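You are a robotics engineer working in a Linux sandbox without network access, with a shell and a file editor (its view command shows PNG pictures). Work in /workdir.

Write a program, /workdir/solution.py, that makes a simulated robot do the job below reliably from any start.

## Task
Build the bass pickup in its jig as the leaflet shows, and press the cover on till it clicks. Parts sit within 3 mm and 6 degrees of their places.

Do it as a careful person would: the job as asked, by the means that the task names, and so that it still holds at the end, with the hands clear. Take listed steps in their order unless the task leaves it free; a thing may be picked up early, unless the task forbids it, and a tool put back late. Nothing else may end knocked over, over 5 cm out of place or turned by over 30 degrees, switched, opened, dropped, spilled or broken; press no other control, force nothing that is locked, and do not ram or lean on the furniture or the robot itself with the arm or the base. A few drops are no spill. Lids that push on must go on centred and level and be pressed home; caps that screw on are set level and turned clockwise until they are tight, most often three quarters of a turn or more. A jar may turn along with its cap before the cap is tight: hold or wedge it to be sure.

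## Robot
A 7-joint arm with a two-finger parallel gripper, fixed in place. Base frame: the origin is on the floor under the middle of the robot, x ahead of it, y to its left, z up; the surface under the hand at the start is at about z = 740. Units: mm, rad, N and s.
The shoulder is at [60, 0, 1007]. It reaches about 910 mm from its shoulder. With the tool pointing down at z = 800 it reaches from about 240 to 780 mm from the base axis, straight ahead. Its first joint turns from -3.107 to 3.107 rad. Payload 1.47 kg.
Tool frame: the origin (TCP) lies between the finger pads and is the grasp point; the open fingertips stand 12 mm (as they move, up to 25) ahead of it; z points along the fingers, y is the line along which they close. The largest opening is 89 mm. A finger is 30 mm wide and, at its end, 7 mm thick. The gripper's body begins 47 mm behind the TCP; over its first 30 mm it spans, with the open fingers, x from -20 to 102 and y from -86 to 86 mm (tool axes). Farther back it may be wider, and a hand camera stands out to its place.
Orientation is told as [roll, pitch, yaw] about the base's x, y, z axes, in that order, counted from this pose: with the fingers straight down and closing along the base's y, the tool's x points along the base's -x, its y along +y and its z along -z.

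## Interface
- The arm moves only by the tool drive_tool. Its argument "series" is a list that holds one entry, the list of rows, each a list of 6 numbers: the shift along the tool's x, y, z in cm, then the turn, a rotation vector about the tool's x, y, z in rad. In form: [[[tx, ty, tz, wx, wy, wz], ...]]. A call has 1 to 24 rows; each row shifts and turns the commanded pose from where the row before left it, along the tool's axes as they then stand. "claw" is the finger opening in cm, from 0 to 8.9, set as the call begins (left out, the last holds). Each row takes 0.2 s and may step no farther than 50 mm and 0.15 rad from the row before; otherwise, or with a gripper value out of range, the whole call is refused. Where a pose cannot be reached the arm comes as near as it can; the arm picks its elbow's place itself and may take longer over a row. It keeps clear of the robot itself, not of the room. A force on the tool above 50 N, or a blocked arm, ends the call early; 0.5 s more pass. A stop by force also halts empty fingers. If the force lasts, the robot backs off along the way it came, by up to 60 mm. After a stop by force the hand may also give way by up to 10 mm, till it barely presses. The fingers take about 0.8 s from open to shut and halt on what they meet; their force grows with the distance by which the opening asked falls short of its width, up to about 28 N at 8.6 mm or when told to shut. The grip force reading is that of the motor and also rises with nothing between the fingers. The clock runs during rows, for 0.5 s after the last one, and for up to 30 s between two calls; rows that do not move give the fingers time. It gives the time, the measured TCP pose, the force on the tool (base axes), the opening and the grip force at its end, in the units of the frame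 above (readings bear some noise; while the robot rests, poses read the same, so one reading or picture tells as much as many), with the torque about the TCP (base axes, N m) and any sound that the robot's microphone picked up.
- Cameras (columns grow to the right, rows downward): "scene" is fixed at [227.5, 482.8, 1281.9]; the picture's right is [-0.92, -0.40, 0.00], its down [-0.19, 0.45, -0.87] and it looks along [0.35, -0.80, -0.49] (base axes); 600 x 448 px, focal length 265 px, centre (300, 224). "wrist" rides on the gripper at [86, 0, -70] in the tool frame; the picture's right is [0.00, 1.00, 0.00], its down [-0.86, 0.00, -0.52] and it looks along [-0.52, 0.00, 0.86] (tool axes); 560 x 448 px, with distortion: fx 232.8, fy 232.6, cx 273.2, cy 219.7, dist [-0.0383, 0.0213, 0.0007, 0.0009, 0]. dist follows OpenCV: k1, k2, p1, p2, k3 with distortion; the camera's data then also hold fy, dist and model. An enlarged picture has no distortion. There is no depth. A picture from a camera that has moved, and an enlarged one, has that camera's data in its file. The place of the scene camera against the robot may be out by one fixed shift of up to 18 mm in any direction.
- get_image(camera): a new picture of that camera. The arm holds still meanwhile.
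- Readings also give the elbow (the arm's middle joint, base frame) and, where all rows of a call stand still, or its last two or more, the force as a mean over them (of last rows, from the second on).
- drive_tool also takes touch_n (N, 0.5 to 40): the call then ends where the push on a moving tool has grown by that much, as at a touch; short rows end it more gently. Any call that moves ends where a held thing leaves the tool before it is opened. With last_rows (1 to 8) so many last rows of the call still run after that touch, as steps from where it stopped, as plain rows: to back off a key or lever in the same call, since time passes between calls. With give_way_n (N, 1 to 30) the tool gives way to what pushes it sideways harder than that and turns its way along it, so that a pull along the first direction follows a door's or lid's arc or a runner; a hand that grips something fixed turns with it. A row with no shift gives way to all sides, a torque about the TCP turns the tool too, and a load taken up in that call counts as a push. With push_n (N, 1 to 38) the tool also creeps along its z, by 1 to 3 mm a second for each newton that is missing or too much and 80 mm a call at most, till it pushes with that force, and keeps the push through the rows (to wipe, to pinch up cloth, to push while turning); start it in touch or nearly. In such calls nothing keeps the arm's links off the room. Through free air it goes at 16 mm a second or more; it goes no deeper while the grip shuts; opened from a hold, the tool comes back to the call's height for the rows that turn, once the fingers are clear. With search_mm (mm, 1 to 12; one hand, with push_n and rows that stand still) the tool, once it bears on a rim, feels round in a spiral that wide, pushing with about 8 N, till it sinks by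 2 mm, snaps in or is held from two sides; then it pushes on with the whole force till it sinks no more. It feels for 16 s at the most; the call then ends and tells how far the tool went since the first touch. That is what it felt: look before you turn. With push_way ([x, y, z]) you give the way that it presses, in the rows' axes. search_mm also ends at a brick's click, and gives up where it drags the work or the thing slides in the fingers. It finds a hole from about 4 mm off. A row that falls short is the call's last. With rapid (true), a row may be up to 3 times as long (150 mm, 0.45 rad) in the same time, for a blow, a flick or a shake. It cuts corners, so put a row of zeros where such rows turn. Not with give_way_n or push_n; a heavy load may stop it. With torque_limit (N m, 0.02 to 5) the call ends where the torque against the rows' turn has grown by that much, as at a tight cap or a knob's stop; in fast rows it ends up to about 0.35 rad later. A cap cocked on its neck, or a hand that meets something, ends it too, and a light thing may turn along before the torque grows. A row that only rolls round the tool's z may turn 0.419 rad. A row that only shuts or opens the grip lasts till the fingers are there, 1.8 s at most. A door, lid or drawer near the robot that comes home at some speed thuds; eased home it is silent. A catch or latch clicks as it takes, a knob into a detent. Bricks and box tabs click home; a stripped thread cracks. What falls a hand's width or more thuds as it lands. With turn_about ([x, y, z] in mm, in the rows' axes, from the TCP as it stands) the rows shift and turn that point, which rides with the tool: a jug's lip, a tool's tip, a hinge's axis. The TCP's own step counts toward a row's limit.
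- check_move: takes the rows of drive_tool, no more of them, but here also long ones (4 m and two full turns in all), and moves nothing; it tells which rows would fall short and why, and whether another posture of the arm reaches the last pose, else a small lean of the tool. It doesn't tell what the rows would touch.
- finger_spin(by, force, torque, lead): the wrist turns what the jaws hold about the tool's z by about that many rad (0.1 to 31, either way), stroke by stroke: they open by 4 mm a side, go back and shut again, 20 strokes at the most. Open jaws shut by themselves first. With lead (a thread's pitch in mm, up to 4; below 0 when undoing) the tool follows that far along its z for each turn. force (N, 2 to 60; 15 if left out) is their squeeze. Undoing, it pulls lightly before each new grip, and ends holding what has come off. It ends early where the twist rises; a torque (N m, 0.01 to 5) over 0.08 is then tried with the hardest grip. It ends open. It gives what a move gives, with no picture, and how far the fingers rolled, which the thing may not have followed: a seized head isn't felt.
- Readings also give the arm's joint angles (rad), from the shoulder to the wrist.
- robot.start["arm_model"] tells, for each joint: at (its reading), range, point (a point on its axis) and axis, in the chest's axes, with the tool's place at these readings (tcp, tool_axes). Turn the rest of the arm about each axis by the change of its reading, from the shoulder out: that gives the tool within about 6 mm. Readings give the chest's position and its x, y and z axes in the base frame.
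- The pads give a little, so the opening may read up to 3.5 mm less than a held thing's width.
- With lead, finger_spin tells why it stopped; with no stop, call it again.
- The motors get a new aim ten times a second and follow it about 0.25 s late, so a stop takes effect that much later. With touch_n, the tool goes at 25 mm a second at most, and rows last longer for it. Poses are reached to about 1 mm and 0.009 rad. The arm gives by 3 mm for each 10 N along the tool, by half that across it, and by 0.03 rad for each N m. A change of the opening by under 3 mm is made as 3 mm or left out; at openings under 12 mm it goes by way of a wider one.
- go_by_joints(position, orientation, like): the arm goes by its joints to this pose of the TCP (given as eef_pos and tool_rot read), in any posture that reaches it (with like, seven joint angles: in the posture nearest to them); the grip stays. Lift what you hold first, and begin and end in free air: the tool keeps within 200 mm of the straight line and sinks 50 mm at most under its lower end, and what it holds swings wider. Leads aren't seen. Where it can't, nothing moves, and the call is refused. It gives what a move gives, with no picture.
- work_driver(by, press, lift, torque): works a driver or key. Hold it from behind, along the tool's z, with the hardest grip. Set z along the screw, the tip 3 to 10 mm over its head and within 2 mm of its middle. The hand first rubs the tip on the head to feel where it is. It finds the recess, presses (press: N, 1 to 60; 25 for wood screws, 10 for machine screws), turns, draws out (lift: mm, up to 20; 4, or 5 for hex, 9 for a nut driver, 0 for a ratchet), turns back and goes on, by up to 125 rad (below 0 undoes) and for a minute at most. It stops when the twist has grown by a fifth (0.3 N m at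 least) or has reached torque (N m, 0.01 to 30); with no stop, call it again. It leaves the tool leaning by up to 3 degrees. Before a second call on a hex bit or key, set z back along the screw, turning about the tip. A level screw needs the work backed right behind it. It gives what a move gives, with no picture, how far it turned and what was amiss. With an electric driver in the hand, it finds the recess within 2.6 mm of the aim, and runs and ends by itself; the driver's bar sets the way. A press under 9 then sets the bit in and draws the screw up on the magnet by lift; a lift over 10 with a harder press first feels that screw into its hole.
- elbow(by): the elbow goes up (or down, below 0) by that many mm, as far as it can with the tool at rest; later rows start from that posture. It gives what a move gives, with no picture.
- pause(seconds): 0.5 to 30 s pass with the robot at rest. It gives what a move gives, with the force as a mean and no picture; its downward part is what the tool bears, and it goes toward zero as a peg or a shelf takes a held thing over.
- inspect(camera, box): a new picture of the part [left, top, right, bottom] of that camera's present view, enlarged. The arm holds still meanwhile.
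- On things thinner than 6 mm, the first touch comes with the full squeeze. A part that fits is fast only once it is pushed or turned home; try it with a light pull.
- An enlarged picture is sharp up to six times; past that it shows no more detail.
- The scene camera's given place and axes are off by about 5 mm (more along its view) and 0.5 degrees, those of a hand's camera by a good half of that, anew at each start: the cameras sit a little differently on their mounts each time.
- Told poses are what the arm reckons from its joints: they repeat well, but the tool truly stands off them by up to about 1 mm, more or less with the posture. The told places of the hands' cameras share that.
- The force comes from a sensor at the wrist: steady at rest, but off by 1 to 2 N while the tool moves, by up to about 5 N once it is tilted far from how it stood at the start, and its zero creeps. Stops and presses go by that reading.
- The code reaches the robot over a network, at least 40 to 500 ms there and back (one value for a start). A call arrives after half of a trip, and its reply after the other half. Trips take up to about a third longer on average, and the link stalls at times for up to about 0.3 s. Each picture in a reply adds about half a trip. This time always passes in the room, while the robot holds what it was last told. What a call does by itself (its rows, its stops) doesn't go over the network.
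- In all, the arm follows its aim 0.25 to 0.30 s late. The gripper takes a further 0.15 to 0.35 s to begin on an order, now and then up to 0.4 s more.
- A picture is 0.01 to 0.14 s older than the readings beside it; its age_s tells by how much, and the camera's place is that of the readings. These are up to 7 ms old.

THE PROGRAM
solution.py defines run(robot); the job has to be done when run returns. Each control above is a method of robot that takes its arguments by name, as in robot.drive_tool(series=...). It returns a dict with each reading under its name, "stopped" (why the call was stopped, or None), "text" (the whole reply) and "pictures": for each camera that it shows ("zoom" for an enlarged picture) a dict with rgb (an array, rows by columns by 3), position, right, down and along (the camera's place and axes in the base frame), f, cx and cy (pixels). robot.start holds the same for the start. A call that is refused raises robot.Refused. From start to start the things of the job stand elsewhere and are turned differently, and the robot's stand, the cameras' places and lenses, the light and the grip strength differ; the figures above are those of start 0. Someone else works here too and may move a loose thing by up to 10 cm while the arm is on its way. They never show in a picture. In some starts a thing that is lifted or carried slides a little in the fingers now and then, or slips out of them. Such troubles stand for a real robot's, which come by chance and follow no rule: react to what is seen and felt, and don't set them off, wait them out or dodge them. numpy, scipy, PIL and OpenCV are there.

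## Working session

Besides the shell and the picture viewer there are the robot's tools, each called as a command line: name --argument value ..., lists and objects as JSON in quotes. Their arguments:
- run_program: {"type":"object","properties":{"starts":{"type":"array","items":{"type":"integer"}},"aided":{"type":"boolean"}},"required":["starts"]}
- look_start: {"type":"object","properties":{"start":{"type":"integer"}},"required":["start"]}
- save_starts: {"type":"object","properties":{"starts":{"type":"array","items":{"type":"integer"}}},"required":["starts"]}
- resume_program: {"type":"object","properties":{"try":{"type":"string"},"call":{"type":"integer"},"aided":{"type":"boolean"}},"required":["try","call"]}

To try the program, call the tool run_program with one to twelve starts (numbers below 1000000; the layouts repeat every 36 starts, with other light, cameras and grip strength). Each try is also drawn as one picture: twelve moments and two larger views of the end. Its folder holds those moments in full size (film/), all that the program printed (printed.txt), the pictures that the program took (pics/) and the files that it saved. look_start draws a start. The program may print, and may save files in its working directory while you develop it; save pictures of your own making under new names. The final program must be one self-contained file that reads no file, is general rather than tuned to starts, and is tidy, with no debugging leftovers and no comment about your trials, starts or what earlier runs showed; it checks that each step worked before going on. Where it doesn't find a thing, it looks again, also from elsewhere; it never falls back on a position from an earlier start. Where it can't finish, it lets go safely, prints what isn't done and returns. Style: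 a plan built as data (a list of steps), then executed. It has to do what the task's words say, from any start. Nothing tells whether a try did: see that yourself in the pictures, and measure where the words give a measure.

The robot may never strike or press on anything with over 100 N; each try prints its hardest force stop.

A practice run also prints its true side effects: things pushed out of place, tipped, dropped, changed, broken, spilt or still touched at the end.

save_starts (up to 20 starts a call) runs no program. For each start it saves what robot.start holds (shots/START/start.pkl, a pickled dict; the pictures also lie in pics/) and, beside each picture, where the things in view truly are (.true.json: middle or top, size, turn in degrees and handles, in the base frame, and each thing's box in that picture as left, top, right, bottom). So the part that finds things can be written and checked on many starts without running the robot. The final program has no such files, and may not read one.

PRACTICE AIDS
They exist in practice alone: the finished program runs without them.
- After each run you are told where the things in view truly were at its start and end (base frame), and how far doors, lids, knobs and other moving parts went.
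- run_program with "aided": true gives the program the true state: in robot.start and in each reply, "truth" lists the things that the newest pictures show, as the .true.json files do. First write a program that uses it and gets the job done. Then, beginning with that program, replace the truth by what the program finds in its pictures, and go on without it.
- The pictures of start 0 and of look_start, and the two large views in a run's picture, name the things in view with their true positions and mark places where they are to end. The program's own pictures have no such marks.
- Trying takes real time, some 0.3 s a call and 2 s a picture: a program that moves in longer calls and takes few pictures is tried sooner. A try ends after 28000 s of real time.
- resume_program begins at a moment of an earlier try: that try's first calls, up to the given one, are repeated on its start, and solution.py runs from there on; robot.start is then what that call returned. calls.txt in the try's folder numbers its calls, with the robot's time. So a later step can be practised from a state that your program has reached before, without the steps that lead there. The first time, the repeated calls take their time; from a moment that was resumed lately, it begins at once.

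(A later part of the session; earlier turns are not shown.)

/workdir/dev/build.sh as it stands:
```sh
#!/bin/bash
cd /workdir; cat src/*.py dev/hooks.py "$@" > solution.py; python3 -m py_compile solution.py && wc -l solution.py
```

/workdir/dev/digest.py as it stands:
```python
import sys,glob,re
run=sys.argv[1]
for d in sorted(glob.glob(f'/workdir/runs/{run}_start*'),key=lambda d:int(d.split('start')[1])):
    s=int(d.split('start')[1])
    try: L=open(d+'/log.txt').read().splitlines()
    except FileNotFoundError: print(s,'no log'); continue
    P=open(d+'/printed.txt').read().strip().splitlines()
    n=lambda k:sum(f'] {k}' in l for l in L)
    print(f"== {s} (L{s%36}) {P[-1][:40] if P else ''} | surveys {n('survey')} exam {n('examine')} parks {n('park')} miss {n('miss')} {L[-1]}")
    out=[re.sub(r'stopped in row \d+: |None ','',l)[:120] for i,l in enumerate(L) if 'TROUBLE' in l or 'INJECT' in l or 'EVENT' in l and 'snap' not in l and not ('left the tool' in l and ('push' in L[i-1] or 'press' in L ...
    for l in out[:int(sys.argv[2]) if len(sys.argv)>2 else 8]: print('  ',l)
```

run_program --starts '[154,156,163,164,166,167,169,173,174,178]'

```text
start 154: the program ran to its end; ended at 776 s after 401 calls; force stops 0; side effects: none; picture: runs/026_start154/film.png
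truly, at the start (base frame, mm): pickup base plate middle [698.0, -240.0, 755.0], turned 172.0 degrees; ceramic bar magnet middle [631.0, -270.0, 744.0], turned -140.0 degrees; wound bass coil middle [484.0, 59.0, 746.0], turned -11.0 degrees; wound bass coil middle [689.0, -133.0, 746.0], turned -30.0 degrees; steel pole piece middle [703.0, 176.0, 751.0], turned 8.0 degrees; steel pole piece middle [573.0, 45.0, 751.0], turned -1.0 degrees; steel pole piece middle [676.0, 118.0, 751.0], turned -49.0 degrees; steel pole piece middle [474.0, -50.0, 751.0], turned 34.0 degrees; steel pole piece middle [489.0, 102.0, 751.0], turned 19.0 degrees; steel pole piece middle [771.0, 188.0, 751.0], turned -34.0 degrees; steel pole piece middle [724.0, 227.0, 751.0], turned -36.0 degrees; steel pole piece middle [825.0, -88.0, 751.0], turned 51.0 degrees; bass pickup cover middle [775.0, 13.0, 751.0], turned 164.0 degrees; plate rest middle [582.0, -160.0, 745.0], turned -90.0 degrees
truly, at the end (base frame, mm): pickup base plate middle [647.0, 1.0, 767.0], turned -90.0 degrees; wound bass coil middle [660.0, 0.0, 772.0], turned -90.0 degrees; wound bass coil middle [636.0, 1.0, 772.0], turned -90.0 degrees; steel pole piece middle [660.0, 29.0, 771.0], turned -21.0 degrees; steel pole piece middle [636.0, 10.0, 771.0], turned -6.0 degrees; steel pole piece middle [660.0, 10.0, 771.0], turned -80.0 degrees; steel pole piece middle [659.0, -28.0, 771.0], turned 50.0 degrees; steel pole piece middle [659.0, -9.0, 771.0], turned 19.0 degrees; steel pole piece middle [636.0, -9.0, 771.0], turned 14.0 degrees; steel pole piece middle [635.0, -28.0, 771.0], turned -42.0 degrees; steel pole piece middle [635.0, 29.0, 771.0], turned 112.0 degrees; bass pickup cover middle [647.0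, 1.0, 771.0], turned 90.0 degrees; plate rest middle [582.0, -160.0, 745.0], turned -90.0 degrees; pole piece stand middle [607.0, 185.0, 748.0], turned -90.0 degrees; pickup leaflet middle [951.0, -89.0, 873.0], turned -90.0 degrees
far coil onto its pins: the coil is not where it was
The pickup is built.

start 156: the program ran to its end; ended at 998 s after 415 calls; force stops 0; side effects: none; picture: runs/026_start156/film.png
truly, at the start (base frame, mm): pickup base plate middle [408.0, -142.0, 751.0], turned -108.0 degrees; ceramic bar magnet middle [716.0, -181.0, 744.0], turned 15.0 degrees; wound bass coil middle [668.0, 46.0, 746.0], turned -127.0 degrees; wound bass coil middle [620.0, -102.0, 746.0], turned 71.0 degrees; steel pole piece middle [445.0, 99.0, 752.0], turned -96.0 degrees; steel pole piece middle [555.0, 109.0, 751.0], turned 58.0 degrees; steel pole piece middle [565.0, 213.0, 751.0], turned 121.0 degrees; steel pole piece middle [471.0, 25.0, 751.0], turned 41.0 degrees; steel pole piece middle [490.0, 130.0, 751.0], turned 158.0 degrees; steel pole piece middle [567.0, -140.0, 751.0], turned 129.0 degrees; steel pole piece middle [617.0, 145.0, 751.0], turned 85.0 degrees; steel pole piece middle [717.0, 230.0, 751.0], turned 132.0 degrees; bass pickup cover middle [693.0, 158.0, 751.0], turned -7.0 degrees; pole piece stand middle [383.0, 71.0, 748.0], turned -109.0 degrees
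truly, at the end (base frame, mm): pickup base plate middle [547.0, 0.0, 767.0], turned -90.0 degrees; wound bass coil middle [560.0, 0.0, 772.0], turned -90.0 degrees; wound bass coil middle [536.0, 0.0, 772.0], turned 90.0 degrees; steel pole piece middle [535.0, 28.0, 771.0], turned -170.0 degrees; steel pole piece middle [536.0, -29.0, 771.0], turned 48.0 degrees; steel pole piece middle [536.0, -10.0, 771.0], turned 105.0 degrees; steel pole piece middle [560.0, -29.0, 771.0], turned 50.0 degrees; steel pole piece middle [560.0, 28.0, 771.0], turned 142.0 degrees; steel pole piece middle [559.0, 9.0, 771.0], turned 130.0 degrees; steel pole piece middle [536.0, 9.0, 771.0], turned 15.0 degrees; steel pole piece middle [559.0, -10.0, 771.0], turned 118.0 degrees; bass pickup cover middle [547.0, 0.0, 771.0], turned -90.0 degrees; plate rest middle [482.0, -160.0, 745.0], turned -90.0 degrees; pole piece stand middle [382.0, 71.0, 748.0], turned -108.0 degrees; pickup leaflet middle [879.0, -29.0, 873.0], turned -91.0 degrees
near coil onto its pins: the coil is not where it was
The pickup is built.

start 163: the program ran to its end; ended at 996 s after 435 calls; force stops 0; side effects: none; picture: runs/026_start163/film.png
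truly, at the start (base frame, mm): pickup base plate middle [434.0, -153.0, 751.0], turned 31.0 degrees; ceramic bar magnet middle [612.0, -138.0, 744.0], turned 169.0 degrees; wound bass coil middle [587.0, -280.0, 746.0], turned 3.0 degrees; wound bass coil middle [695.0, -163.0, 746.0], turned 100.0 degrees; steel pole piece middle [564.0, -132.0, 745.0], turned 79.0 degrees; steel pole piece middle [636.0, 56.0, 751.0], turned 113.0 degrees; steel pole piece middle [455.0, 127.0, 751.0], turned 126.0 degrees; steel pole piece middle [674.0, -45.0, 751.0], turned -166.0 degrees; steel pole piece middle [677.0, 9.0, 751.0], turned 1.0 degrees; steel pole piece middle [425.0, 150.0, 751.0], turned 44.0 degrees; steel pole piece middle [717.0, 101.0, 751.0], turned 71.0 degrees; steel pole piece middle [481.0, 47.0, 751.0], turned 47.0 degrees; bass pickup cover middle [364.0, 2.0, 751.0], turned 94.0 degrees; plate rest middle [532.0, -210.0, 745.0], turned -90.0 degrees; pole piece stand middle [557.0, 135.0, 748.0], turned -90.0 degrees
truly, at the end (base frame, mm): pickup base plate middle [598.0, -50.0, 767.0], turned 90.0 degrees; wound bass coil middle [585.0, -51.0, 772.0], turned 90.0 degrees; wound bass coil middle [610.0, -51.0, 772.0], turned 90.0 degrees; steel pole piece middle [585.0, -22.0, 771.0], turned 131.0 degrees; steel pole piece middle [585.0, -41.0, 771.0], turned 106.0 degrees; steel pole piece middle [609.0, -60.0, 771.0], turned 98.0 degrees; steel pole piece middle [585.0, -79.0, 771.0], turned -167.0 degrees; steel pole piece middle [609.0, -23.0, 771.0], turned 18.0 degrees; steel pole piece middle [609.0, -79.0, 771.0], turned 13.0 degrees; steel pole piece middle [586.0, -60.0, 771.0], turned 63.0 degrees; steel pole piece middle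 [609.0, -41.0, 771.0], turned 50.0 degrees; bass pickup cover middle [598.0, -50.0, 771.0], turned 90.0 degrees; plate rest middle [532.0, -210.0, 745.0], turned -90.0 degrees; pole piece stand middle [557.0, 135.0, 748.0], turned -90.0 degrees; pickup leaflet middle [912.0, -20.0, 873.0], turned -93.0 degrees
The pickup is built.

start 164: the program ran to its end; ended at 708 s after 314 calls; force stops 0; side effects: none; picture: runs/026_start164/film.png
truly, at the start (base frame, mm): pickup base plate middle [670.0, -158.0, 751.0], turned 51.0 degrees; ceramic bar magnet middle [559.0, -267.0, 744.0], turned -84.0 degrees; wound bass coil middle [450.0, -45.0, 746.0], turned -43.0 degrees; wound bass coil middle [568.0, -387.0, 746.0], turned -2.0 degrees; steel pole piece middle [582.0, 33.0, 751.0], turned 19.0 degrees; steel pole piece middle [499.0, -127.0, 751.0], turned 117.0 degrees; steel pole piece middle [368.0, -60.0, 751.0], turned -46.0 degrees; steel pole piece middle [741.0, -267.0, 751.0], turned -12.0 degrees; steel pole piece middle [359.0, 146.0, 751.0], turned -114.0 degrees; steel pole piece middle [466.0, -166.0, 751.0], turned 150.0 degrees; steel pole piece middle [637.0, -46.0, 751.0], turned 108.0 degrees; bass pickup cover middle [709.0, 151.0, 751.0], turned 101.0 degrees; pole piece stand middle [507.0, 85.0, 748.0], turned -90.0 degrees; tuner washer middle [596.0, 430.0, 761.0], turned -90.0 degrees; brass tuner nut middle [638.0, 430.0, 763.0], turned -90.0 degrees; tuner washer middle [596.0, 470.0, 761.0], turned -90.0 degrees
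truly, at the end (base frame, mm): pickup base plate middle [548.0, -100.0, 767.0], turned 90.0 degrees; wound bass coil middle [559.0, -100.0, 772.0], turned -90.0 degrees; wound bass coil middle [536.0, -100.0, 772.0], turned 90.0 degrees; steel pole piece middle [536.0, -110.0, 771.0], turned 11.0 degrees; steel pole piece middle [536.0, -71.0, 771.0], turned 35.0 degrees; steel pole piece middle [560.0, -129.0, 771.0], turned -41.0 degrees; steel pole piece middle [560.0, -72.0, 771.0], turned 42.0 degrees; steel pole piece middle [536.0, -129.0, 771.0], turned -136.0 degrees; steel pole piece middle [560.0, -110.0, 771.0], turned 179.0 degrees; steel pole piece middle [536.0, -91.0, 771.0], turned 82.0 degrees; steel pole piece middle [559.0, -91.0, 771.0], turned 114.0 degrees; bass pickup cover middle [548.0, -100.0, 771.0], turned 90.0 degrees; pole piece stand middle [507.0, 85.0, 748.0], turned -90.0 degrees; plate rest middle [473.0, -306.0, 745.0], turned -113.0 degrees; pickup leaflet middle [867.0, -119.0, 873.0], turned -90.0 degrees
The pickup is built.

start 166: the program ran to its end; ended at 674 s after 310 calls; force stops 0; side effects: none; picture: runs/026_start166/film.png
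truly, at the start (base frame, mm): pickup base plate middle [483.0, -248.0, 751.0], turned 19.0 degrees; ceramic bar magnet middle [768.0, -141.0, 744.0], turned -101.0 degrees; wound bass coil middle [620.0, -297.0, 746.0], turned 151.0 degrees; wound bass coil middle [711.0, -284.0, 746.0], turned 98.0 degrees; steel pole piece middle [535.0, 65.0, 751.0], turned -8.0 degrees; steel pole piece middle [463.0, -91.0, 751.0], turned -56.0 degrees; steel pole piece middle [710.0, 144.0, 751.0], turned 89.0 degrees; steel pole piece middle [678.0, 51.0, 751.0], turned -132.0 degrees; steel pole piece middle [551.0, -52.0, 751.0], turned 170.0 degrees; steel pole piece middle [712.0, 79.0, 751.0], turned -78.0 degrees; steel pole piece middle [766.0, 220.0, 751.0], turned -76.0 degrees; steel pole piece middle [594.0, -19.0, 751.0], turned -29.0 degrees; bass pickup cover middle [759.0, -6.0, 751.0], turned -48.0 degrees; pole piece stand middle [607.0, 135.0, 748.0], turned -90.0 degrees
truly, at the end (base frame, mm): pickup base plate middle [647.0, -50.0, 767.0], turned 90.0 degrees; wound bass coil middle [635.0, -51.0, 772.0], turned 90.0 degrees; wound bass coil middle [659.0, -50.0, 772.0], turned 90.0 degrees; steel pole piece middle [636.0, -60.0, 771.0], turned -10.0 degrees; steel pole piece middle [659.0, -78.0, 771.0], turned -50.0 degrees; steel pole piece middle [635.0, -41.0, 771.0], turned 75.0 degrees; steel pole piece middle [659.0, -40.0, 771.0], turned -134.0 degrees; steel pole piece middle [659.0, -60.0, 771.0], turned 162.0 degrees; steel pole piece middle [659.0, -22.0, 771.0], turned -73.0 degrees; steel pole piece middle [636.0, -79.0, 771.0], turned -156.0 degrees; steel pole piece middle [635.0, -23.0, 771.0], turned -41.0 degrees; bass pickup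 cover middle [647.0, -50.0, 771.0], turned -90.0 degrees; plate rest middle [582.0, -210.0, 745.0], turned -90.0 degrees; pole piece stand middle [607.0, 135.0, 748.0], turned -90.0 degrees; pickup leaflet middle [950.0, -56.0, 873.0], turned -87.0 degrees
The pickup is built.

start 167: the program ran to its end; ended at 819 s after 313 calls; force stops 0; side effects: none; picture: runs/026_start167/film.png
truly, at the start (base frame, mm): pickup base plate middle [380.0, -238.0, 751.0], turned -48.0 degrees; ceramic bar magnet middle [439.0, -84.0, 744.0], turned -129.0 degrees; wound bass coil middle [633.0, -276.0, 746.0], turned 169.0 degrees; wound bass coil middle [750.0, -232.0, 746.0], turned 84.0 degrees; steel pole piece middle [646.0, -110.0, 751.0], turned -148.0 degrees; steel pole piece middle [703.0, -76.0, 751.0], turned 169.0 degrees; steel pole piece middle [742.0, 182.0, 751.0], turned 173.0 degrees; steel pole piece middle [506.0, -108.0, 751.0], turned 58.0 degrees; steel pole piece middle [509.0, -51.0, 751.0], turned -77.0 degrees; steel pole piece middle [517.0, 207.0, 751.0], turned -45.0 degrees; steel pole piece middle [731.0, -33.0, 751.0], turned 125.0 degrees; steel pole piece middle [333.0, 19.0, 751.0], turned 45.0 degrees; bass pickup cover middle [726.0, 97.0, 751.0], turned -4.0 degrees; pole piece stand middle [557.0, 85.0, 748.0], turned -90.0 degrees; plate rest middle [532.0, -260.0, 745.0], turned -90.0 degrees
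truly, at the end (base frame, mm): pickup base plate middle [597.0, -100.0, 767.0], turned 90.0 degrees; wound bass coil middle [585.0, -100.0, 772.0], turned 90.0 degrees; wound bass coil middle [608.0, -100.0, 772.0], turned 90.0 degrees; steel pole piece middle [585.0, -72.0, 771.0], turned 106.0 degrees; steel pole piece middle [609.0, -90.0, 771.0], turned 161.0 degrees; steel pole piece middle [609.0, -71.0, 771.0], turned 158.0 degrees; steel pole piece middle [609.0, -128.0, 771.0], turned 77.0 degrees; steel pole piece middle [609.0, -109.0, 771.0], turned -76.0 degrees; steel pole piece middle [585.0, -109.0, 771.0], turned -71.0 degrees; steel pole piece middle [584.0, -91.0, 771.0], turned 139.0 degrees; steel pole piece middle [585.0, -128.0, 771.0], turned 27.0 degrees; bass pickup cover middle [597.0, -100.0, 771.0], turned -90.0 degrees; plate rest middle [532.0, -260.0, 745.0], turned -90.0 degrees; pole piece stand middle [557.0, 85.0, 748.0], turned -90.0 degrees; pickup leaflet middle [910.0, -101.0, 873.0], turned -92.0 degrees
The pickup is built.

start 169: the program ran to its end; ended at 793 s after 351 calls; force stops 0; side effects: none; picture: runs/026_start169/film.png
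truly, at the start (base frame, mm): pickup base plate middle [637.0, -75.0, 751.0], turned -86.0 degrees; ceramic bar magnet middle [593.0, -194.0, 744.0], turned 60.0 degrees; wound bass coil middle [720.0, -32.0, 746.0], turned 115.0 degrees; wound bass coil middle [613.0, -296.0, 746.0], turned 70.0 degrees; steel pole piece middle [427.0, 41.0, 752.0], turned 56.0 degrees; steel pole piece middle [557.0, 263.0, 751.0], turned -122.0 degrees; steel pole piece middle [618.0, 46.0, 751.0], turned 146.0 degrees; steel pole piece middle [603.0, 87.0, 751.0], turned -71.0 degrees; steel pole piece middle [581.0, 219.0, 751.0], turned -158.0 degrees; steel pole piece middle [444.0, -69.0, 751.0], turned 112.0 degrees; steel pole piece middle [358.0, -96.0, 751.0], turned 86.0 degrees; steel pole piece middle [414.0, -221.0, 751.0], turned -157.0 degrees; bass pickup cover middle [698.0, 111.0, 751.0], turned -59.0 degrees; plate rest middle [482.0, -210.0, 745.0], turned -90.0 degrees
truly, at the end (base frame, mm): pickup base plate middle [547.0, -50.0, 767.0], turned -90.0 degrees; wound bass coil middle [560.0, -50.0, 772.0], turned 90.0 degrees; wound bass coil middle [536.0, -50.0, 772.0], turned 90.0 degrees; steel pole piece middle [536.0, -22.0, 771.0], turned 106.0 degrees; steel pole piece middle [536.0, -78.0, 771.0], turned -164.0 degrees; steel pole piece middle [536.0, -40.0, 771.0], turned 142.0 degrees; steel pole piece middle [560.0, -21.0, 771.0], turned -77.0 degrees; steel pole piece middle [536.0, -59.0, 771.0], turned -174.0 degrees; steel pole piece middle [560.0, -40.0, 771.0], turned 116.0 degrees; steel pole piece middle [560.0, -78.0, 771.0], turned 108.0 degrees; steel pole piece middle [560.0, -59.0, 771.0], turned -134.0 degrees; bass pickup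 cover middle [547.0, -50.0, 771.0], turned -90.0 degrees; plate rest middle [482.0, -210.0, 745.0], turned -90.0 degrees; pole piece stand middle [435.0, 119.0, 748.0], turned -56.0 degrees; pickup leaflet middle [874.0, -28.0, 873.0], turned -91.0 degrees
plate into the jig: the plate is not where it was
The pickup is built.

start 173: the program ran to its end; ended at 1161 s after 453 calls; force stops 0; side effects: none; picture: runs/026_start173/film.png
truly, at the start (base frame, mm): pickup base plate middle [453.0, -79.0, 751.0], turned 120.0 degrees; ceramic bar magnet middle [707.0, 175.0, 744.0], turned 141.0 degrees; wound bass coil middle [782.0, -236.0, 746.0], turned -55.0 degrees; wound bass coil middle [568.0, -319.0, 746.0], turned 65.0 degrees; steel pole piece middle [541.0, -24.0, 751.0], turned 91.0 degrees; steel pole piece middle [745.0, 241.0, 751.0], turned -146.0 degrees; steel pole piece middle [781.0, 134.0, 751.0], turned 90.0 degrees; steel pole piece middle [687.0, 73.0, 751.0], turned 104.0 degrees; steel pole piece middle [689.0, 188.0, 759.0], turned 18.0 degrees; steel pole piece middle [751.0, 118.0, 751.0], turned -101.0 degrees; steel pole piece middle [717.0, 115.0, 751.0], turned 15.0 degrees; steel pole piece middle [668.0, 254.0, 751.0], turned 54.0 degrees; bass pickup cover middle [777.0, 37.0, 751.0], turned -12.0 degrees; pole piece stand middle [607.0, 135.0, 748.0], turned -90.0 degrees; plate rest middle [582.0, -210.0, 745.0], turned -90.0 degrees
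truly, at the end (base frame, mm): pickup base plate middle [647.0, -50.0, 767.0], turned -90.0 degrees; wound bass coil middle [636.0, -50.0, 772.0], turned -90.0 degrees; wound bass coil middle [658.0, -50.0, 772.0], turned 91.0 degrees; steel pole piece middle [636.0, -22.0, 771.0], turned 109.0 degrees; steel pole piece middle [636.0, -78.0, 771.0], turned 134.0 degrees; steel pole piece middle [636.0, -41.0, 771.0], turned 49.0 degrees; steel pole piece middle [658.0, -41.0, 771.0], turned 108.0 degrees; steel pole piece middle [659.0, -79.0, 771.0], turned -12.0 degrees; steel pole piece middle [636.0, -59.0, 771.0], turned -110.0 degrees; steel pole piece middle [658.0, -22.0, 771.0], turned 8.0 degrees; steel pole piece middle [658.0, -60.0, 771.0], turned 25.0 degrees; bass pickup cover middle [647.0, -50.0, 771.0], turned -90.0 degrees; plate rest middle [582.0, -210.0, 745.0], turned -90.0 degrees; pole piece stand middle [607.0, 135.0, 748.0], turned -90.0 degrees; pickup leaflet middle [976.0, -78.0, 873.0], turned -92.0 degrees
plate into the jig: the plate is not where it was
near coil onto its pins: the coil is not in the fingers
The pickup is built.

start 174: the program ran to its end; ended at 922 s after 381 calls; force stops 0; side effects: none; picture: runs/026_start174/film.png
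truly, at the start (base frame, mm): pickup base plate middle [361.0, -361.0, 751.0], turned -170.0 degrees; ceramic bar magnet middle [447.0, -84.0, 744.0], turned -176.0 degrees; wound bass coil middle [669.0, -219.0, 746.0], turned -109.0 degrees; wound bass coil middle [591.0, -334.0, 746.0], turned -5.0 degrees; steel pole piece middle [698.0, -86.0, 751.0], turned -165.0 degrees; steel pole piece middle [628.0, 40.0, 751.0], turned 118.0 degrees; steel pole piece middle [386.0, -290.0, 751.0], turned 67.0 degrees; steel pole piece middle [439.0, -6.0, 751.0], turned 75.0 degrees; steel pole piece middle [624.0, -63.0, 751.0], turned -69.0 degrees; steel pole piece middle [461.0, -145.0, 751.0], turned 28.0 degrees; steel pole piece middle [642.0, -149.0, 751.0], turned -25.0 degrees; steel pole piece middle [595.0, -192.0, 751.0], turned -66.0 degrees; bass pickup cover middle [379.0, -194.0, 751.0], turned -30.0 degrees; pole piece stand middle [507.0, 35.0, 748.0], turned -90.0 degrees; plate rest middle [482.0, -310.0, 745.0], turned -90.0 degrees
truly, at the end (base frame, mm): pickup base plate middle [547.0, -150.0, 767.0], turned -90.0 degrees; wound bass coil middle [559.0, -151.0, 772.0], turned -90.0 degrees; wound bass coil middle [535.0, -150.0, 772.0], turned 90.0 degrees; steel pole piece middle [535.0, -179.0, 771.0], turned -170.0 degrees; steel pole piece middle [536.0, -141.0, 771.0], turned 100.0 degrees; steel pole piece middle [559.0, -179.0, 771.0], turned 101.0 degrees; steel pole piece middle [559.0, -160.0, 771.0], turned 69.0 degrees; steel pole piece middle [559.0, -122.0, 771.0], turned -62.0 degrees; steel pole piece middle [559.0, -141.0, 771.0], turned 43.0 degrees; steel pole piece middle [535.0, -160.0, 771.0], turned -19.0 degrees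; steel pole piece middle [535.0, -122.0, 771.0], turned -170.0 degrees; bass pickup cover middle [547.0, -150.0, 771.0], turned -90.0 degrees; plate rest middle [482.0, -310.0, 745.0], turned -90.0 degrees; pole piece stand middle [507.0, 35.0, 748.0], turned -90.0 degrees; pickup leaflet middle [870.0, -129.0, 873.0], turned -88.0 degrees
near coil onto its pins: the coil is not in the fingers
The pickup is built.

start 178: the program ran to its end; ended at 699 s after 305 calls; force stops 0; side effects: none; picture: runs/026_start178/film.png
truly, at the start (base frame, mm): pickup base plate middle [762.0, 89.0, 751.0], turned 0.0 degrees; ceramic bar magnet middle [815.0, 11.0, 744.0], turned -35.0 degrees; wound bass coil middle [711.0, -217.0, 746.0], turned -8.0 degrees; wound bass coil middle [785.0, -108.0, 746.0], turned -77.0 degrees; steel pole piece middle [560.0, 89.0, 751.0], turned -16.0 degrees; steel pole piece middle [496.0, 239.0, 751.0], turned 152.0 degrees; steel pole piece middle [757.0, -12.0, 751.0], turned 105.0 degrees; steel pole piece middle [505.0, 207.0, 751.0], turned -180.0 degrees; steel pole piece middle [670.0, 394.0, 751.0], turned -33.0 degrees; steel pole piece middle [413.0, 259.0, 751.0], turned -180.0 degrees; steel pole piece middle [557.0, -26.0, 751.0], turned -43.0 degrees; steel pole piece middle [526.0, 167.0, 751.0], turned -113.0 degrees; bass pickup cover middle [724.0, 257.0, 751.0], turned 161.0 degrees; plate rest middle [582.0, -110.0, 745.0], turned -90.0 degrees
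truly, at the end (base frame, mm): pickup base plate middle [647.0, 50.0, 767.0], turned 90.0 degrees; wound bass coil middle [659.0, 50.0, 772.0], turned -90.0 degrees; wound bass coil middle [636.0, 51.0, 772.0], turned -90.0 degrees; steel pole piece middle [636.0, 79.0, 771.0], turned -20.0 degrees; steel pole piece middle [636.0, 60.0, 771.0], turned 136.0 degrees; steel pole piece middle [636.0, 22.0, 771.0], turned 106.0 degrees; steel pole piece middle [636.0, 41.0, 771.0], turned 150.0 degrees; steel pole piece middle [659.0, 79.0, 771.0], turned -25.0 degrees; steel pole piece middle [659.0, 22.0, 771.0], turned 134.0 degrees; steel pole piece middle [659.0, 60.0, 771.0], turned -44.0 degrees; steel pole piece middle [659.0, 41.0, 771.0], turned -137.0 degrees; bass pickup cover middle [647.0, 50.0, 771.0], turned 89.0 degrees; plate rest middle [582.0, -110.0, 745.0], turned -90.0 degrees; pole piece stand middle [607.0, 235.0, 748.0], turned -90.0 degrees; pickup leaflet middle [976.0, 93.0, 873.0], turned -89.0 degrees
The pickup is built.
```

```bash
cd /workdir; cat dev/lg.sh; ls runs/026_start173 runs/026_start173/* | head -30; python3 dev/digest.py 026 14 | cut -c1-200 | head -150
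```

```text
#!/bin/bash
# lg.sh RUN START FROM TO : log lines for calls FROM..TO
awk -v a=$3 -v b=$4 '{n=substr($1,2)+0} n>=a && n<=b && !/\] miss/' /workdir/runs/$1_start$2/log.txt | cut -c1-${5:-150}
runs/026_start173/calls.txt
runs/026_start173/film.png
runs/026_start173/joints.txt
runs/026_start173/log.pkl
runs/026_start173/log.txt
runs/026_start173/more.pkl
runs/026_start173/printed.txt
runs/026_start173/solution.py

runs/026_start173:
calls.txt
film
film.png
joints.txt
log.pkl
log.txt
more.pkl
pics
printed.txt
solution.py

runs/026_start173/film:
00_0s.png
01_41s.png
02_68s.png
03_126s.png
04_193s.png
05_270s.png
06_353s.png
07_507s.png
== 154 (L10) The pickup is built. | surveys 3 exam 0 parks 1 miss 0 [401 p97] cpu 91
   [145 p44] TROUBLE far coil onto its pins the coil is not where it was
== 156 (L12) The pickup is built. | surveys 2 exam 4 parks 4 miss 0 [415 p100] cpu 183
   [131 p36] TROUBLE near coil onto its pins the coil is not where it was
== 163 (L19) The pickup is built. | surveys 1 exam 3 parks 9 miss 0 [435 p92] cpu 112
== 164 (L20) The pickup is built. | surveys 1 exam 2 parks 0 miss 0 [314 p66] cpu 129
== 166 (L22) The pickup is built. | surveys 1 exam 0 parks 1 miss 0 [310 p62] cpu 124
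== 167 (L23) The pickup is built. | surveys 1 exam 2 parks 0 miss 1 [313 p66] cpu 98
== 169 (L25) The pickup is built. | surveys 2 exam 0 parks 1 miss 0 [351 p80] cpu 160
   [53 p21] TROUBLE plate into the jig the plate is not where it was
== 173 (L29) The pickup is built. | surveys 3 exam 7 parks 1 miss 1 [453 p121] cpu 170
   [87 p36] TROUBLE plate into the jig the plate is not where it was
   [229 p73] EVENT the held thing left the tool [782.3, -234.2, 800.1]
   [229 p73] TROUBLE near coil onto its pins the coil is not in the fingers
== 174 (L30) The pickup is built. | surveys 2 exam 4 parks 1 miss 0 [381 p92] cpu 190
   [126 p33] TROUBLE near coil onto its pins the coil is not in the fingers
== 178 (L34) The pickup is built. | surveys 1 exam 1 parks 0 miss 0 [305 p62] cpu 58
```

```bash
cd /workdir && echo 173; dev/lg.sh 026 173 78 100 200; dev/lg.sh 026 173 218 232 200; echo 174; dev/lg.sh 026 174 112 130 200; echo 154; dev/lg.sh 026 154 1 150 260; echo 169;  dev/lg.sh 026 169 1 90 260
```

```text
173
[84 p35] examine pole 1 [688.6 188.  751.2] yaw 112.4 tilt 0.0 0.47
[84 p35] survey jig(647,-50,0) stand(607,134,0) cover(777,36,0) plate(453,-78,0) rest(582,-209,0) coil(568,-319,0) coil(783,-237,0) magnet(706,174,5) pole(717,115,0) pole(542,-24,0) pole(687,75,0) pol
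[87 p36] look plate [450.5 -70.4 763.6] yaw 123.6 tilt 25.6 0.13 moved [-2.3  8.1 23.6]
[87 p36] TROUBLE plate into the jig the plate is not where it was
[90 p37] placed plate 0.37 [-0.3 -0.9  0.2] [0.3 1.  0.3]
[219 p72] press 0.1 [-0.2  0.4  0.6] [ 0.4 -0.2]
[222 p72] press -0.2 [-0.1  0.5  0.4] [0.3 0.1]
[225 p73] look coil [ 782.2 -236.1  740. ] yaw 125.4 tilt 0.1 0.89 moved [-0.  -0.9 -0. ]
[227 p73] down cost 1.5 lean 16 twist 2.5 open 32 floor False [0.7 1.4 0.6] [-0.4  0.4  0. ]
[228 p73] grip 22.1 [-0.4  0.4  0.1]
[229 p73] EVENT None stopped in row 4: the held thing left the tool [782.3, -234.2, 800.1]
[229 p73] TROUBLE near coil onto its pins the coil is not in the fingers
[232 p74] placed coil 0.26 [ 0.9  0.2 11.4] [ 1.1  0.5 11.9]
174
[115 p32] placed coil 0.96 [-0.9 -0.4  0.4] [1.1 1.  0.7]
[117 p32] press 0.1 [ 0.1 -0.3  0.9] [ 0.8 -0. ]
[120 p32] press 0.0 [-0.1 -0.2  0.7] [0.2 0.2]
[123 p33] look coil [ 590.8 -333.7  740. ] yaw 174.7 tilt 0.1 0.9 moved [ 0.2 -1.5 -0. ]
[125 p33] down cost 0.1 lean 0 twist 0.5 open 32 floor False [ 0.3 -0.2  0.2] [ 0.  -0.3  0.2]
[126 p33] grip 0.0 [-0.1 -0.4  0.2]
[126 p33] TROUBLE near coil onto its pins the coil is not in the fingers
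[129 p34] placed coil 0.32 [ 0.5  0.2 12.2] [ 0.5  0.4 12.4]
154
[26 p11] unwind [-0.41, 0.309, 1.255, 1.799, -0.312, 1.255, -0.639]
[28 p11] unwound [0.6, 0.119, 0.11, 1.803, -0.017, 1.222, -0.857]
[47 p20] calibration [ 2.   1.3 -1.6 -0.9  0.3  0.8  0.5  1.1 -1.8] [0.2 0.3 0.2 0.5 0.5]
[49 p20] press -0.16 [-0.3  0.   0.3] [ 0.2 -0.3]
[50 p20] rise 0.15863986500210103
[51 p20] survey jig(647,0,0) stand(607,185,0) cover(774,13,0) plate(698,-240,5) rest(582,-159,0) coil(689,-133,0) coil(484,59,0) pole(474,-50,0) pole(489,103,0) pole(574,46,0) pole(676,118,0) pole(702,176,0) pole(771,188,0) pole(825,-88,0) pole(724,227,0)
[53 p21] look plate [ 697.3 -240.3  745.1] yaw 171.4 tilt 5.0 0.96 moved [-0.   0.2  0.2]
[55 p21] down cost 0.0 lean 5 twist 1.8 open 89 floor False [ 0.6  0.2 -0.2] [-0.3  0.3  0.2]
[56 p21] grip 82.1 [-0.3  0.1  0.3]
[59 p22] hover plate 0.83 slid [ 0.3 -0.1  0.4] [-5.3 -2.9  0.8]
[61 p22] touch [0.2 0.9 3.3] fall 0.0 [0.  0.1 0.3]
[62 p22] search [ 0.5  0.4 -0. ] [ 2.2 -1.   7.2] 
[67 p23] placed plate 0.85 [ 0.1 -0.3  0.1] [0.4 0.8 0.2]
[69 p23] press 0.27 [ 0.2 -0.2  0.6] [ 0.1 -0.7]
[72 p23] press 0.27 [ 0.2 -0.2  0.3] [0.7 0.4]
[75 p24] placed magnet 0.68 [-1.  -0.   8.5] [1.2 0.4 9.4]
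[77 p24] press -8.1 [ 0.4 -0.2  0.4] [-0.5  0.4]
[80 p24] press -7.8 [-0.6 -0.3  0. ] [0.7 0.6]
[83 p24] press -7.6 [-0.1  0.   0.1] [0.2 0.7]
[111 p36] unwind [-0.246, 0.435, 1.208, 1.688, -0.419, 1.314, -0.529]
[113 p36] unwound [0.663, 0.199, 0.096, 1.702, -0.019, 1.244, -0.801]
[120 p40] survey jig(647,0,0) stand(607,185,0) cover(775,13,0) rest(582,-160,0) coil(689,-133,0) coil(483,59,0) magnet(631,-270,0) pole(474,-50,0) pole(489,103,0) pole(676,118,0) pole(703,176,0) pole(724,227,0) pole(772,188,0) pole(825,-88,0) pole(573,46,0)
[123 p41] look magnet [ 631.1 -269.7  740. ] yaw 40.0 tilt 0.0 0.82 moved [-0.3  0.1  0. ]
[125 p41] down cost 0.0 lean 0 twist 1.1 open 22 floor False [-0.2  0.3  0. ] [ 0.6 -0.1 -0.4]
[126 p41] grip 12.1 [ 0.3 -0.  -0.3]
[129 p42] hover magnet 0.67 slid [ 0.3 -0.1 -0.2] [ 1.   2.  -1.7]
[131 p42] touch [-0.1  0.3  0.1] fall 0.0 [-0.4 -0.4  0.4]
[132 p42] search [ 0.4 -1.1 -0.1] [-2.2 -0.4  7.4] 
[137 p43] placed magnet 0.93 [-0.7 -0.1 -1.1] [0.8 0.6 1.5]
[139 p43] press -0.2 [-0.2  0.1  0.7] [0.1 0.6]
[142 p43] press -0.4 [ 0.1 -0.1  0.5] [ 0.2 -0.5]
[145 p44] look coil [ 685.4 -133.9  740. ] yaw 145.4 tilt 0.0 0.01 moved [-3.8 -0.9  0. ]
[145 p44] TROUBLE far coil onto its pins the coil is not where it was
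[148 p45] placed coil 0.22 [ 0.9 -1.2 10.9] [ 0.9  1.4 11.2]
169
[26 p11] unwind [-0.407, 0.304, 1.248, 1.799, -0.307, 1.255, -0.642]
[28 p11] unwound [0.583, 0.117, 0.126, 1.806, -0.016, 1.218, -0.86]
[47 p20] calibration [-2.4  1.4 -1.2 -0.7  0.9 -1.5 -1.6 -1.  -1.5] [0.4 0.4 0.4 0.5 0.4]
[49 p20] press 0.04 [0.1 0.2 0.3] [-0.1 -0.2]
[50 p20] rise -0.041360134997830755
[51 p20] survey jig(547,-50,0) stand(435,119,0) cover(698,112,0) plate(638,-74,0) rest(482,-210,0) coil(719,-32,0) coil(613,-296,0) magnet(592,-196,0) pole(358,-96,0) pole(417,-222,0) pole(444,-69,0) pole(603,87,0) pole(581,219,0) pole(557,263,0) pole(432,43,0
[53 p21] look plate [626.1 -65.4 757.5] yaw 96.9 tilt 24.5 0.26 moved [-11.4   8.7  17.5]
[53 p21] TROUBLE plate into the jig the plate is not where it was
[56 p22] placed plate 0.35 [-0.9  0.1 -0.4] [1.3 0.3 1.4]
[85 p35] unwind [-1.485, 0.524, 2.044, 2.133, -0.476, 1.299, -0.812]
[87 p35] unwound [0.367, -0.194, -0.012, 2.152, 0.0, 1.185, -1.215]
```

```bash
cd /workdir && grep -h "survey" runs/026_start174/log.txt runs/026_start173/log.txt runs/026_start156/log.txt | cut -c1-330; grep -h "look coil" runs/026_start174/log.txt runs/026_start173/log.txt | cut -c1-150
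```

```text
[57 p23] survey jig(546,-150,0) stand(506,36,0) cover(379,-194,0) plate(361,-362,0) rest(481,-308,0) coil(668,-219,0) coil(591,-332,0) magnet(446,-85,0) pole(386,-291,0) pole(460,-145,0) pole(437,-6,0) pole(595,-192,0) pole(697,-87,0) pole(623,-64,0) pole(641,-148,0) pole(627,40,0)
[183 p59] survey jig(546,-150,0) stand(506,36,0) cover(379,-194,0) rest(482,-310,0) coil(577,-385,0) pole(386,-291,0) pole(438,-6,0) pole(460,-144,0) pole(594,-191,0) pole(623,-64,0) pole(697,-86,0) pole(641,-149,0) pole(627,40,0)
[84 p35] survey jig(647,-50,0) stand(607,134,0) cover(777,36,0) plate(453,-78,0) rest(582,-209,0) coil(568,-319,0) coil(783,-237,0) magnet(706,174,5) pole(717,115,0) pole(542,-24,0) pole(687,75,0) pole(751,119,0) pole(745,242,0) pole(781,135,0) pole(667,255,0) pole(689,188,0)
[140 p60] survey jig(647,-50,0) stand(607,136,0) cover(777,37,0) plate(501,-133,0) rest(582,-209,0) coil(568,-320,0) coil(782,-235,0) magnet(707,175,0) pole(541,-24,0) pole(687,73,0) pole(716,116,0) pole(751,119,0) pole(782,135,0) pole(668,254,0) pole(745,241,0) pole(689,188,0)
[268 p90] survey jig(647,-50,0) stand(607,134,0) cover(777,37,0) rest(582,-210,0) coil(781,-235,0) pole(460,-122,0) pole(668,255,0) pole(687,73,0) pole(717,115,0) pole(745,242,0) pole(751,118,0) pole(781,135,0) pole(541,-23,0)
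[64 p26] survey jig(547,-0,0) stand(383,72,0) cover(692,159,0) plate(409,-143,0) rest(482,-159,0) coil(668,47,0) coil(620,-101,0) magnet(716,-179,0) pole(490,129,0) pole(567,-140,0) pole(565,213,0) pole(472,24,0) pole(555,108,0) pole(617,145,0) pole(716,230,0) pole(445,99,27)
[182 p59] survey jig(547,-0,0) stand(382,72,0) cover(693,159,0) rest(481,-160,0) coil(610,-159,0) pole(471,25,0) pole(717,230,0) pole(567,-141,0) pole(489,131,0) pole(554,110,0) pole(565,214,0) pole(617,145,0) pole(445,99,27)
[101 p30] look coil [ 668.1 -218.3  740. ] yaw 70.7 tilt 0.1 0.94 moved [-0.3  0.4 -0. ]
[123 p33] look coil [ 590.8 -333.7  740. ] yaw 174.7 tilt 0.1 0.9 moved [ 0.2 -1.5 -0. ]
[186 p60] look coil [ 577.2 -383.5  740. ] yaw 178.2 tilt 0.0 0.91 moved [0.3 1.6 0. ]
[203 p70] look coil [ 568.  -319.4  740. ] yaw 64.8 tilt 0.1 0.91 moved [-0.1  0.2 -0. ]
[225 p73] look coil [ 782.2 -236.1  740. ] yaw 125.4 tilt 0.1 0.89 moved [-0.  -0.9 -0. ]
[270 p91] look coil [ 780.3 -234.5  740. ] yaw 115.9 tilt 0.0 0.85 moved [-0.4  1.   0. ]
```

View /workdir/runs/026_start174/film.png

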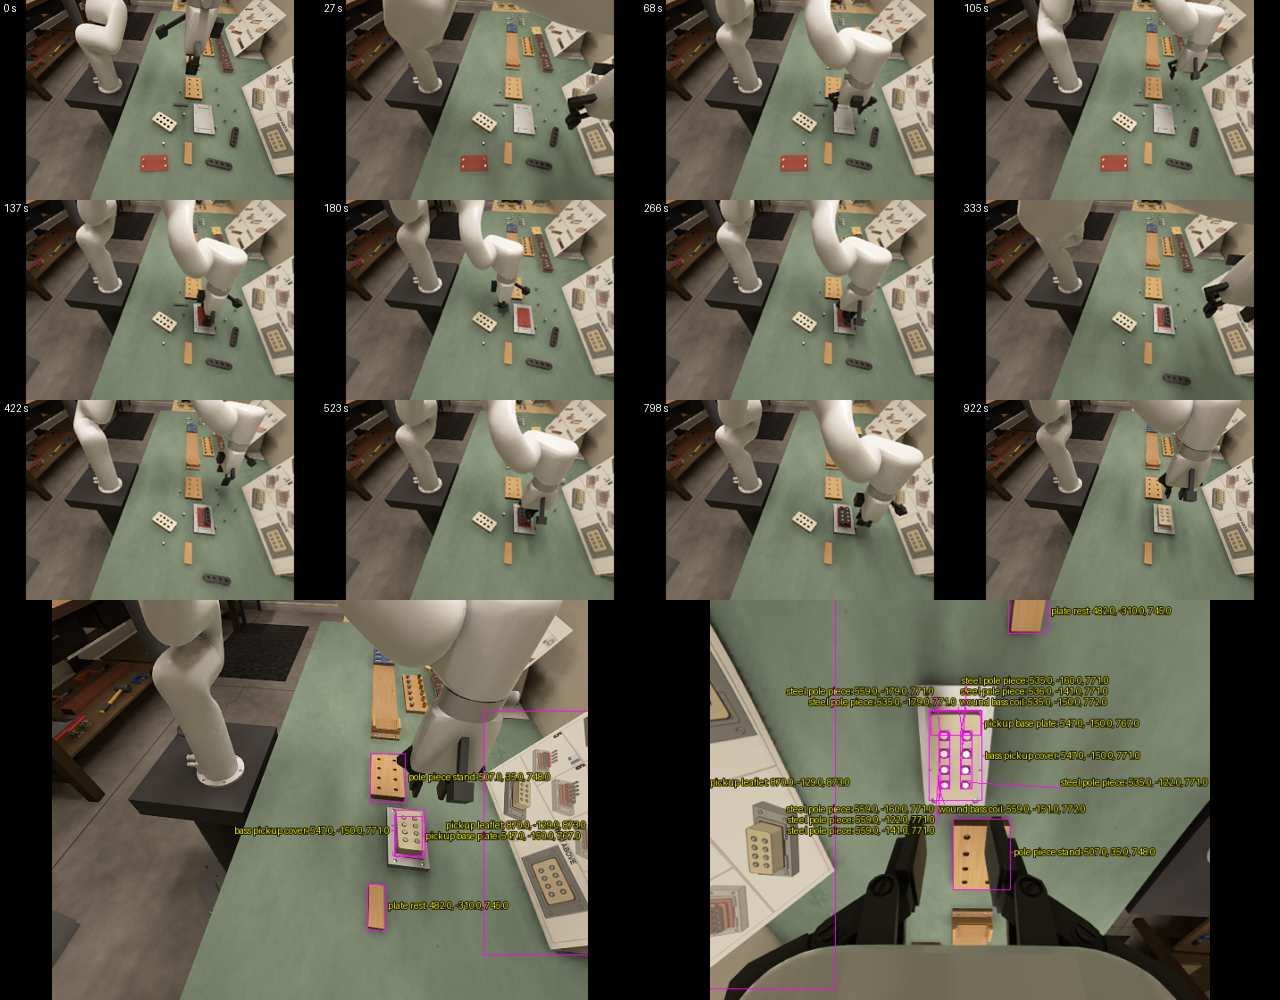

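```bash
cd /workdir && cp -r src old/src_g && dev/build.sh dev/inject.py
```

```text
1668 solution.py
```

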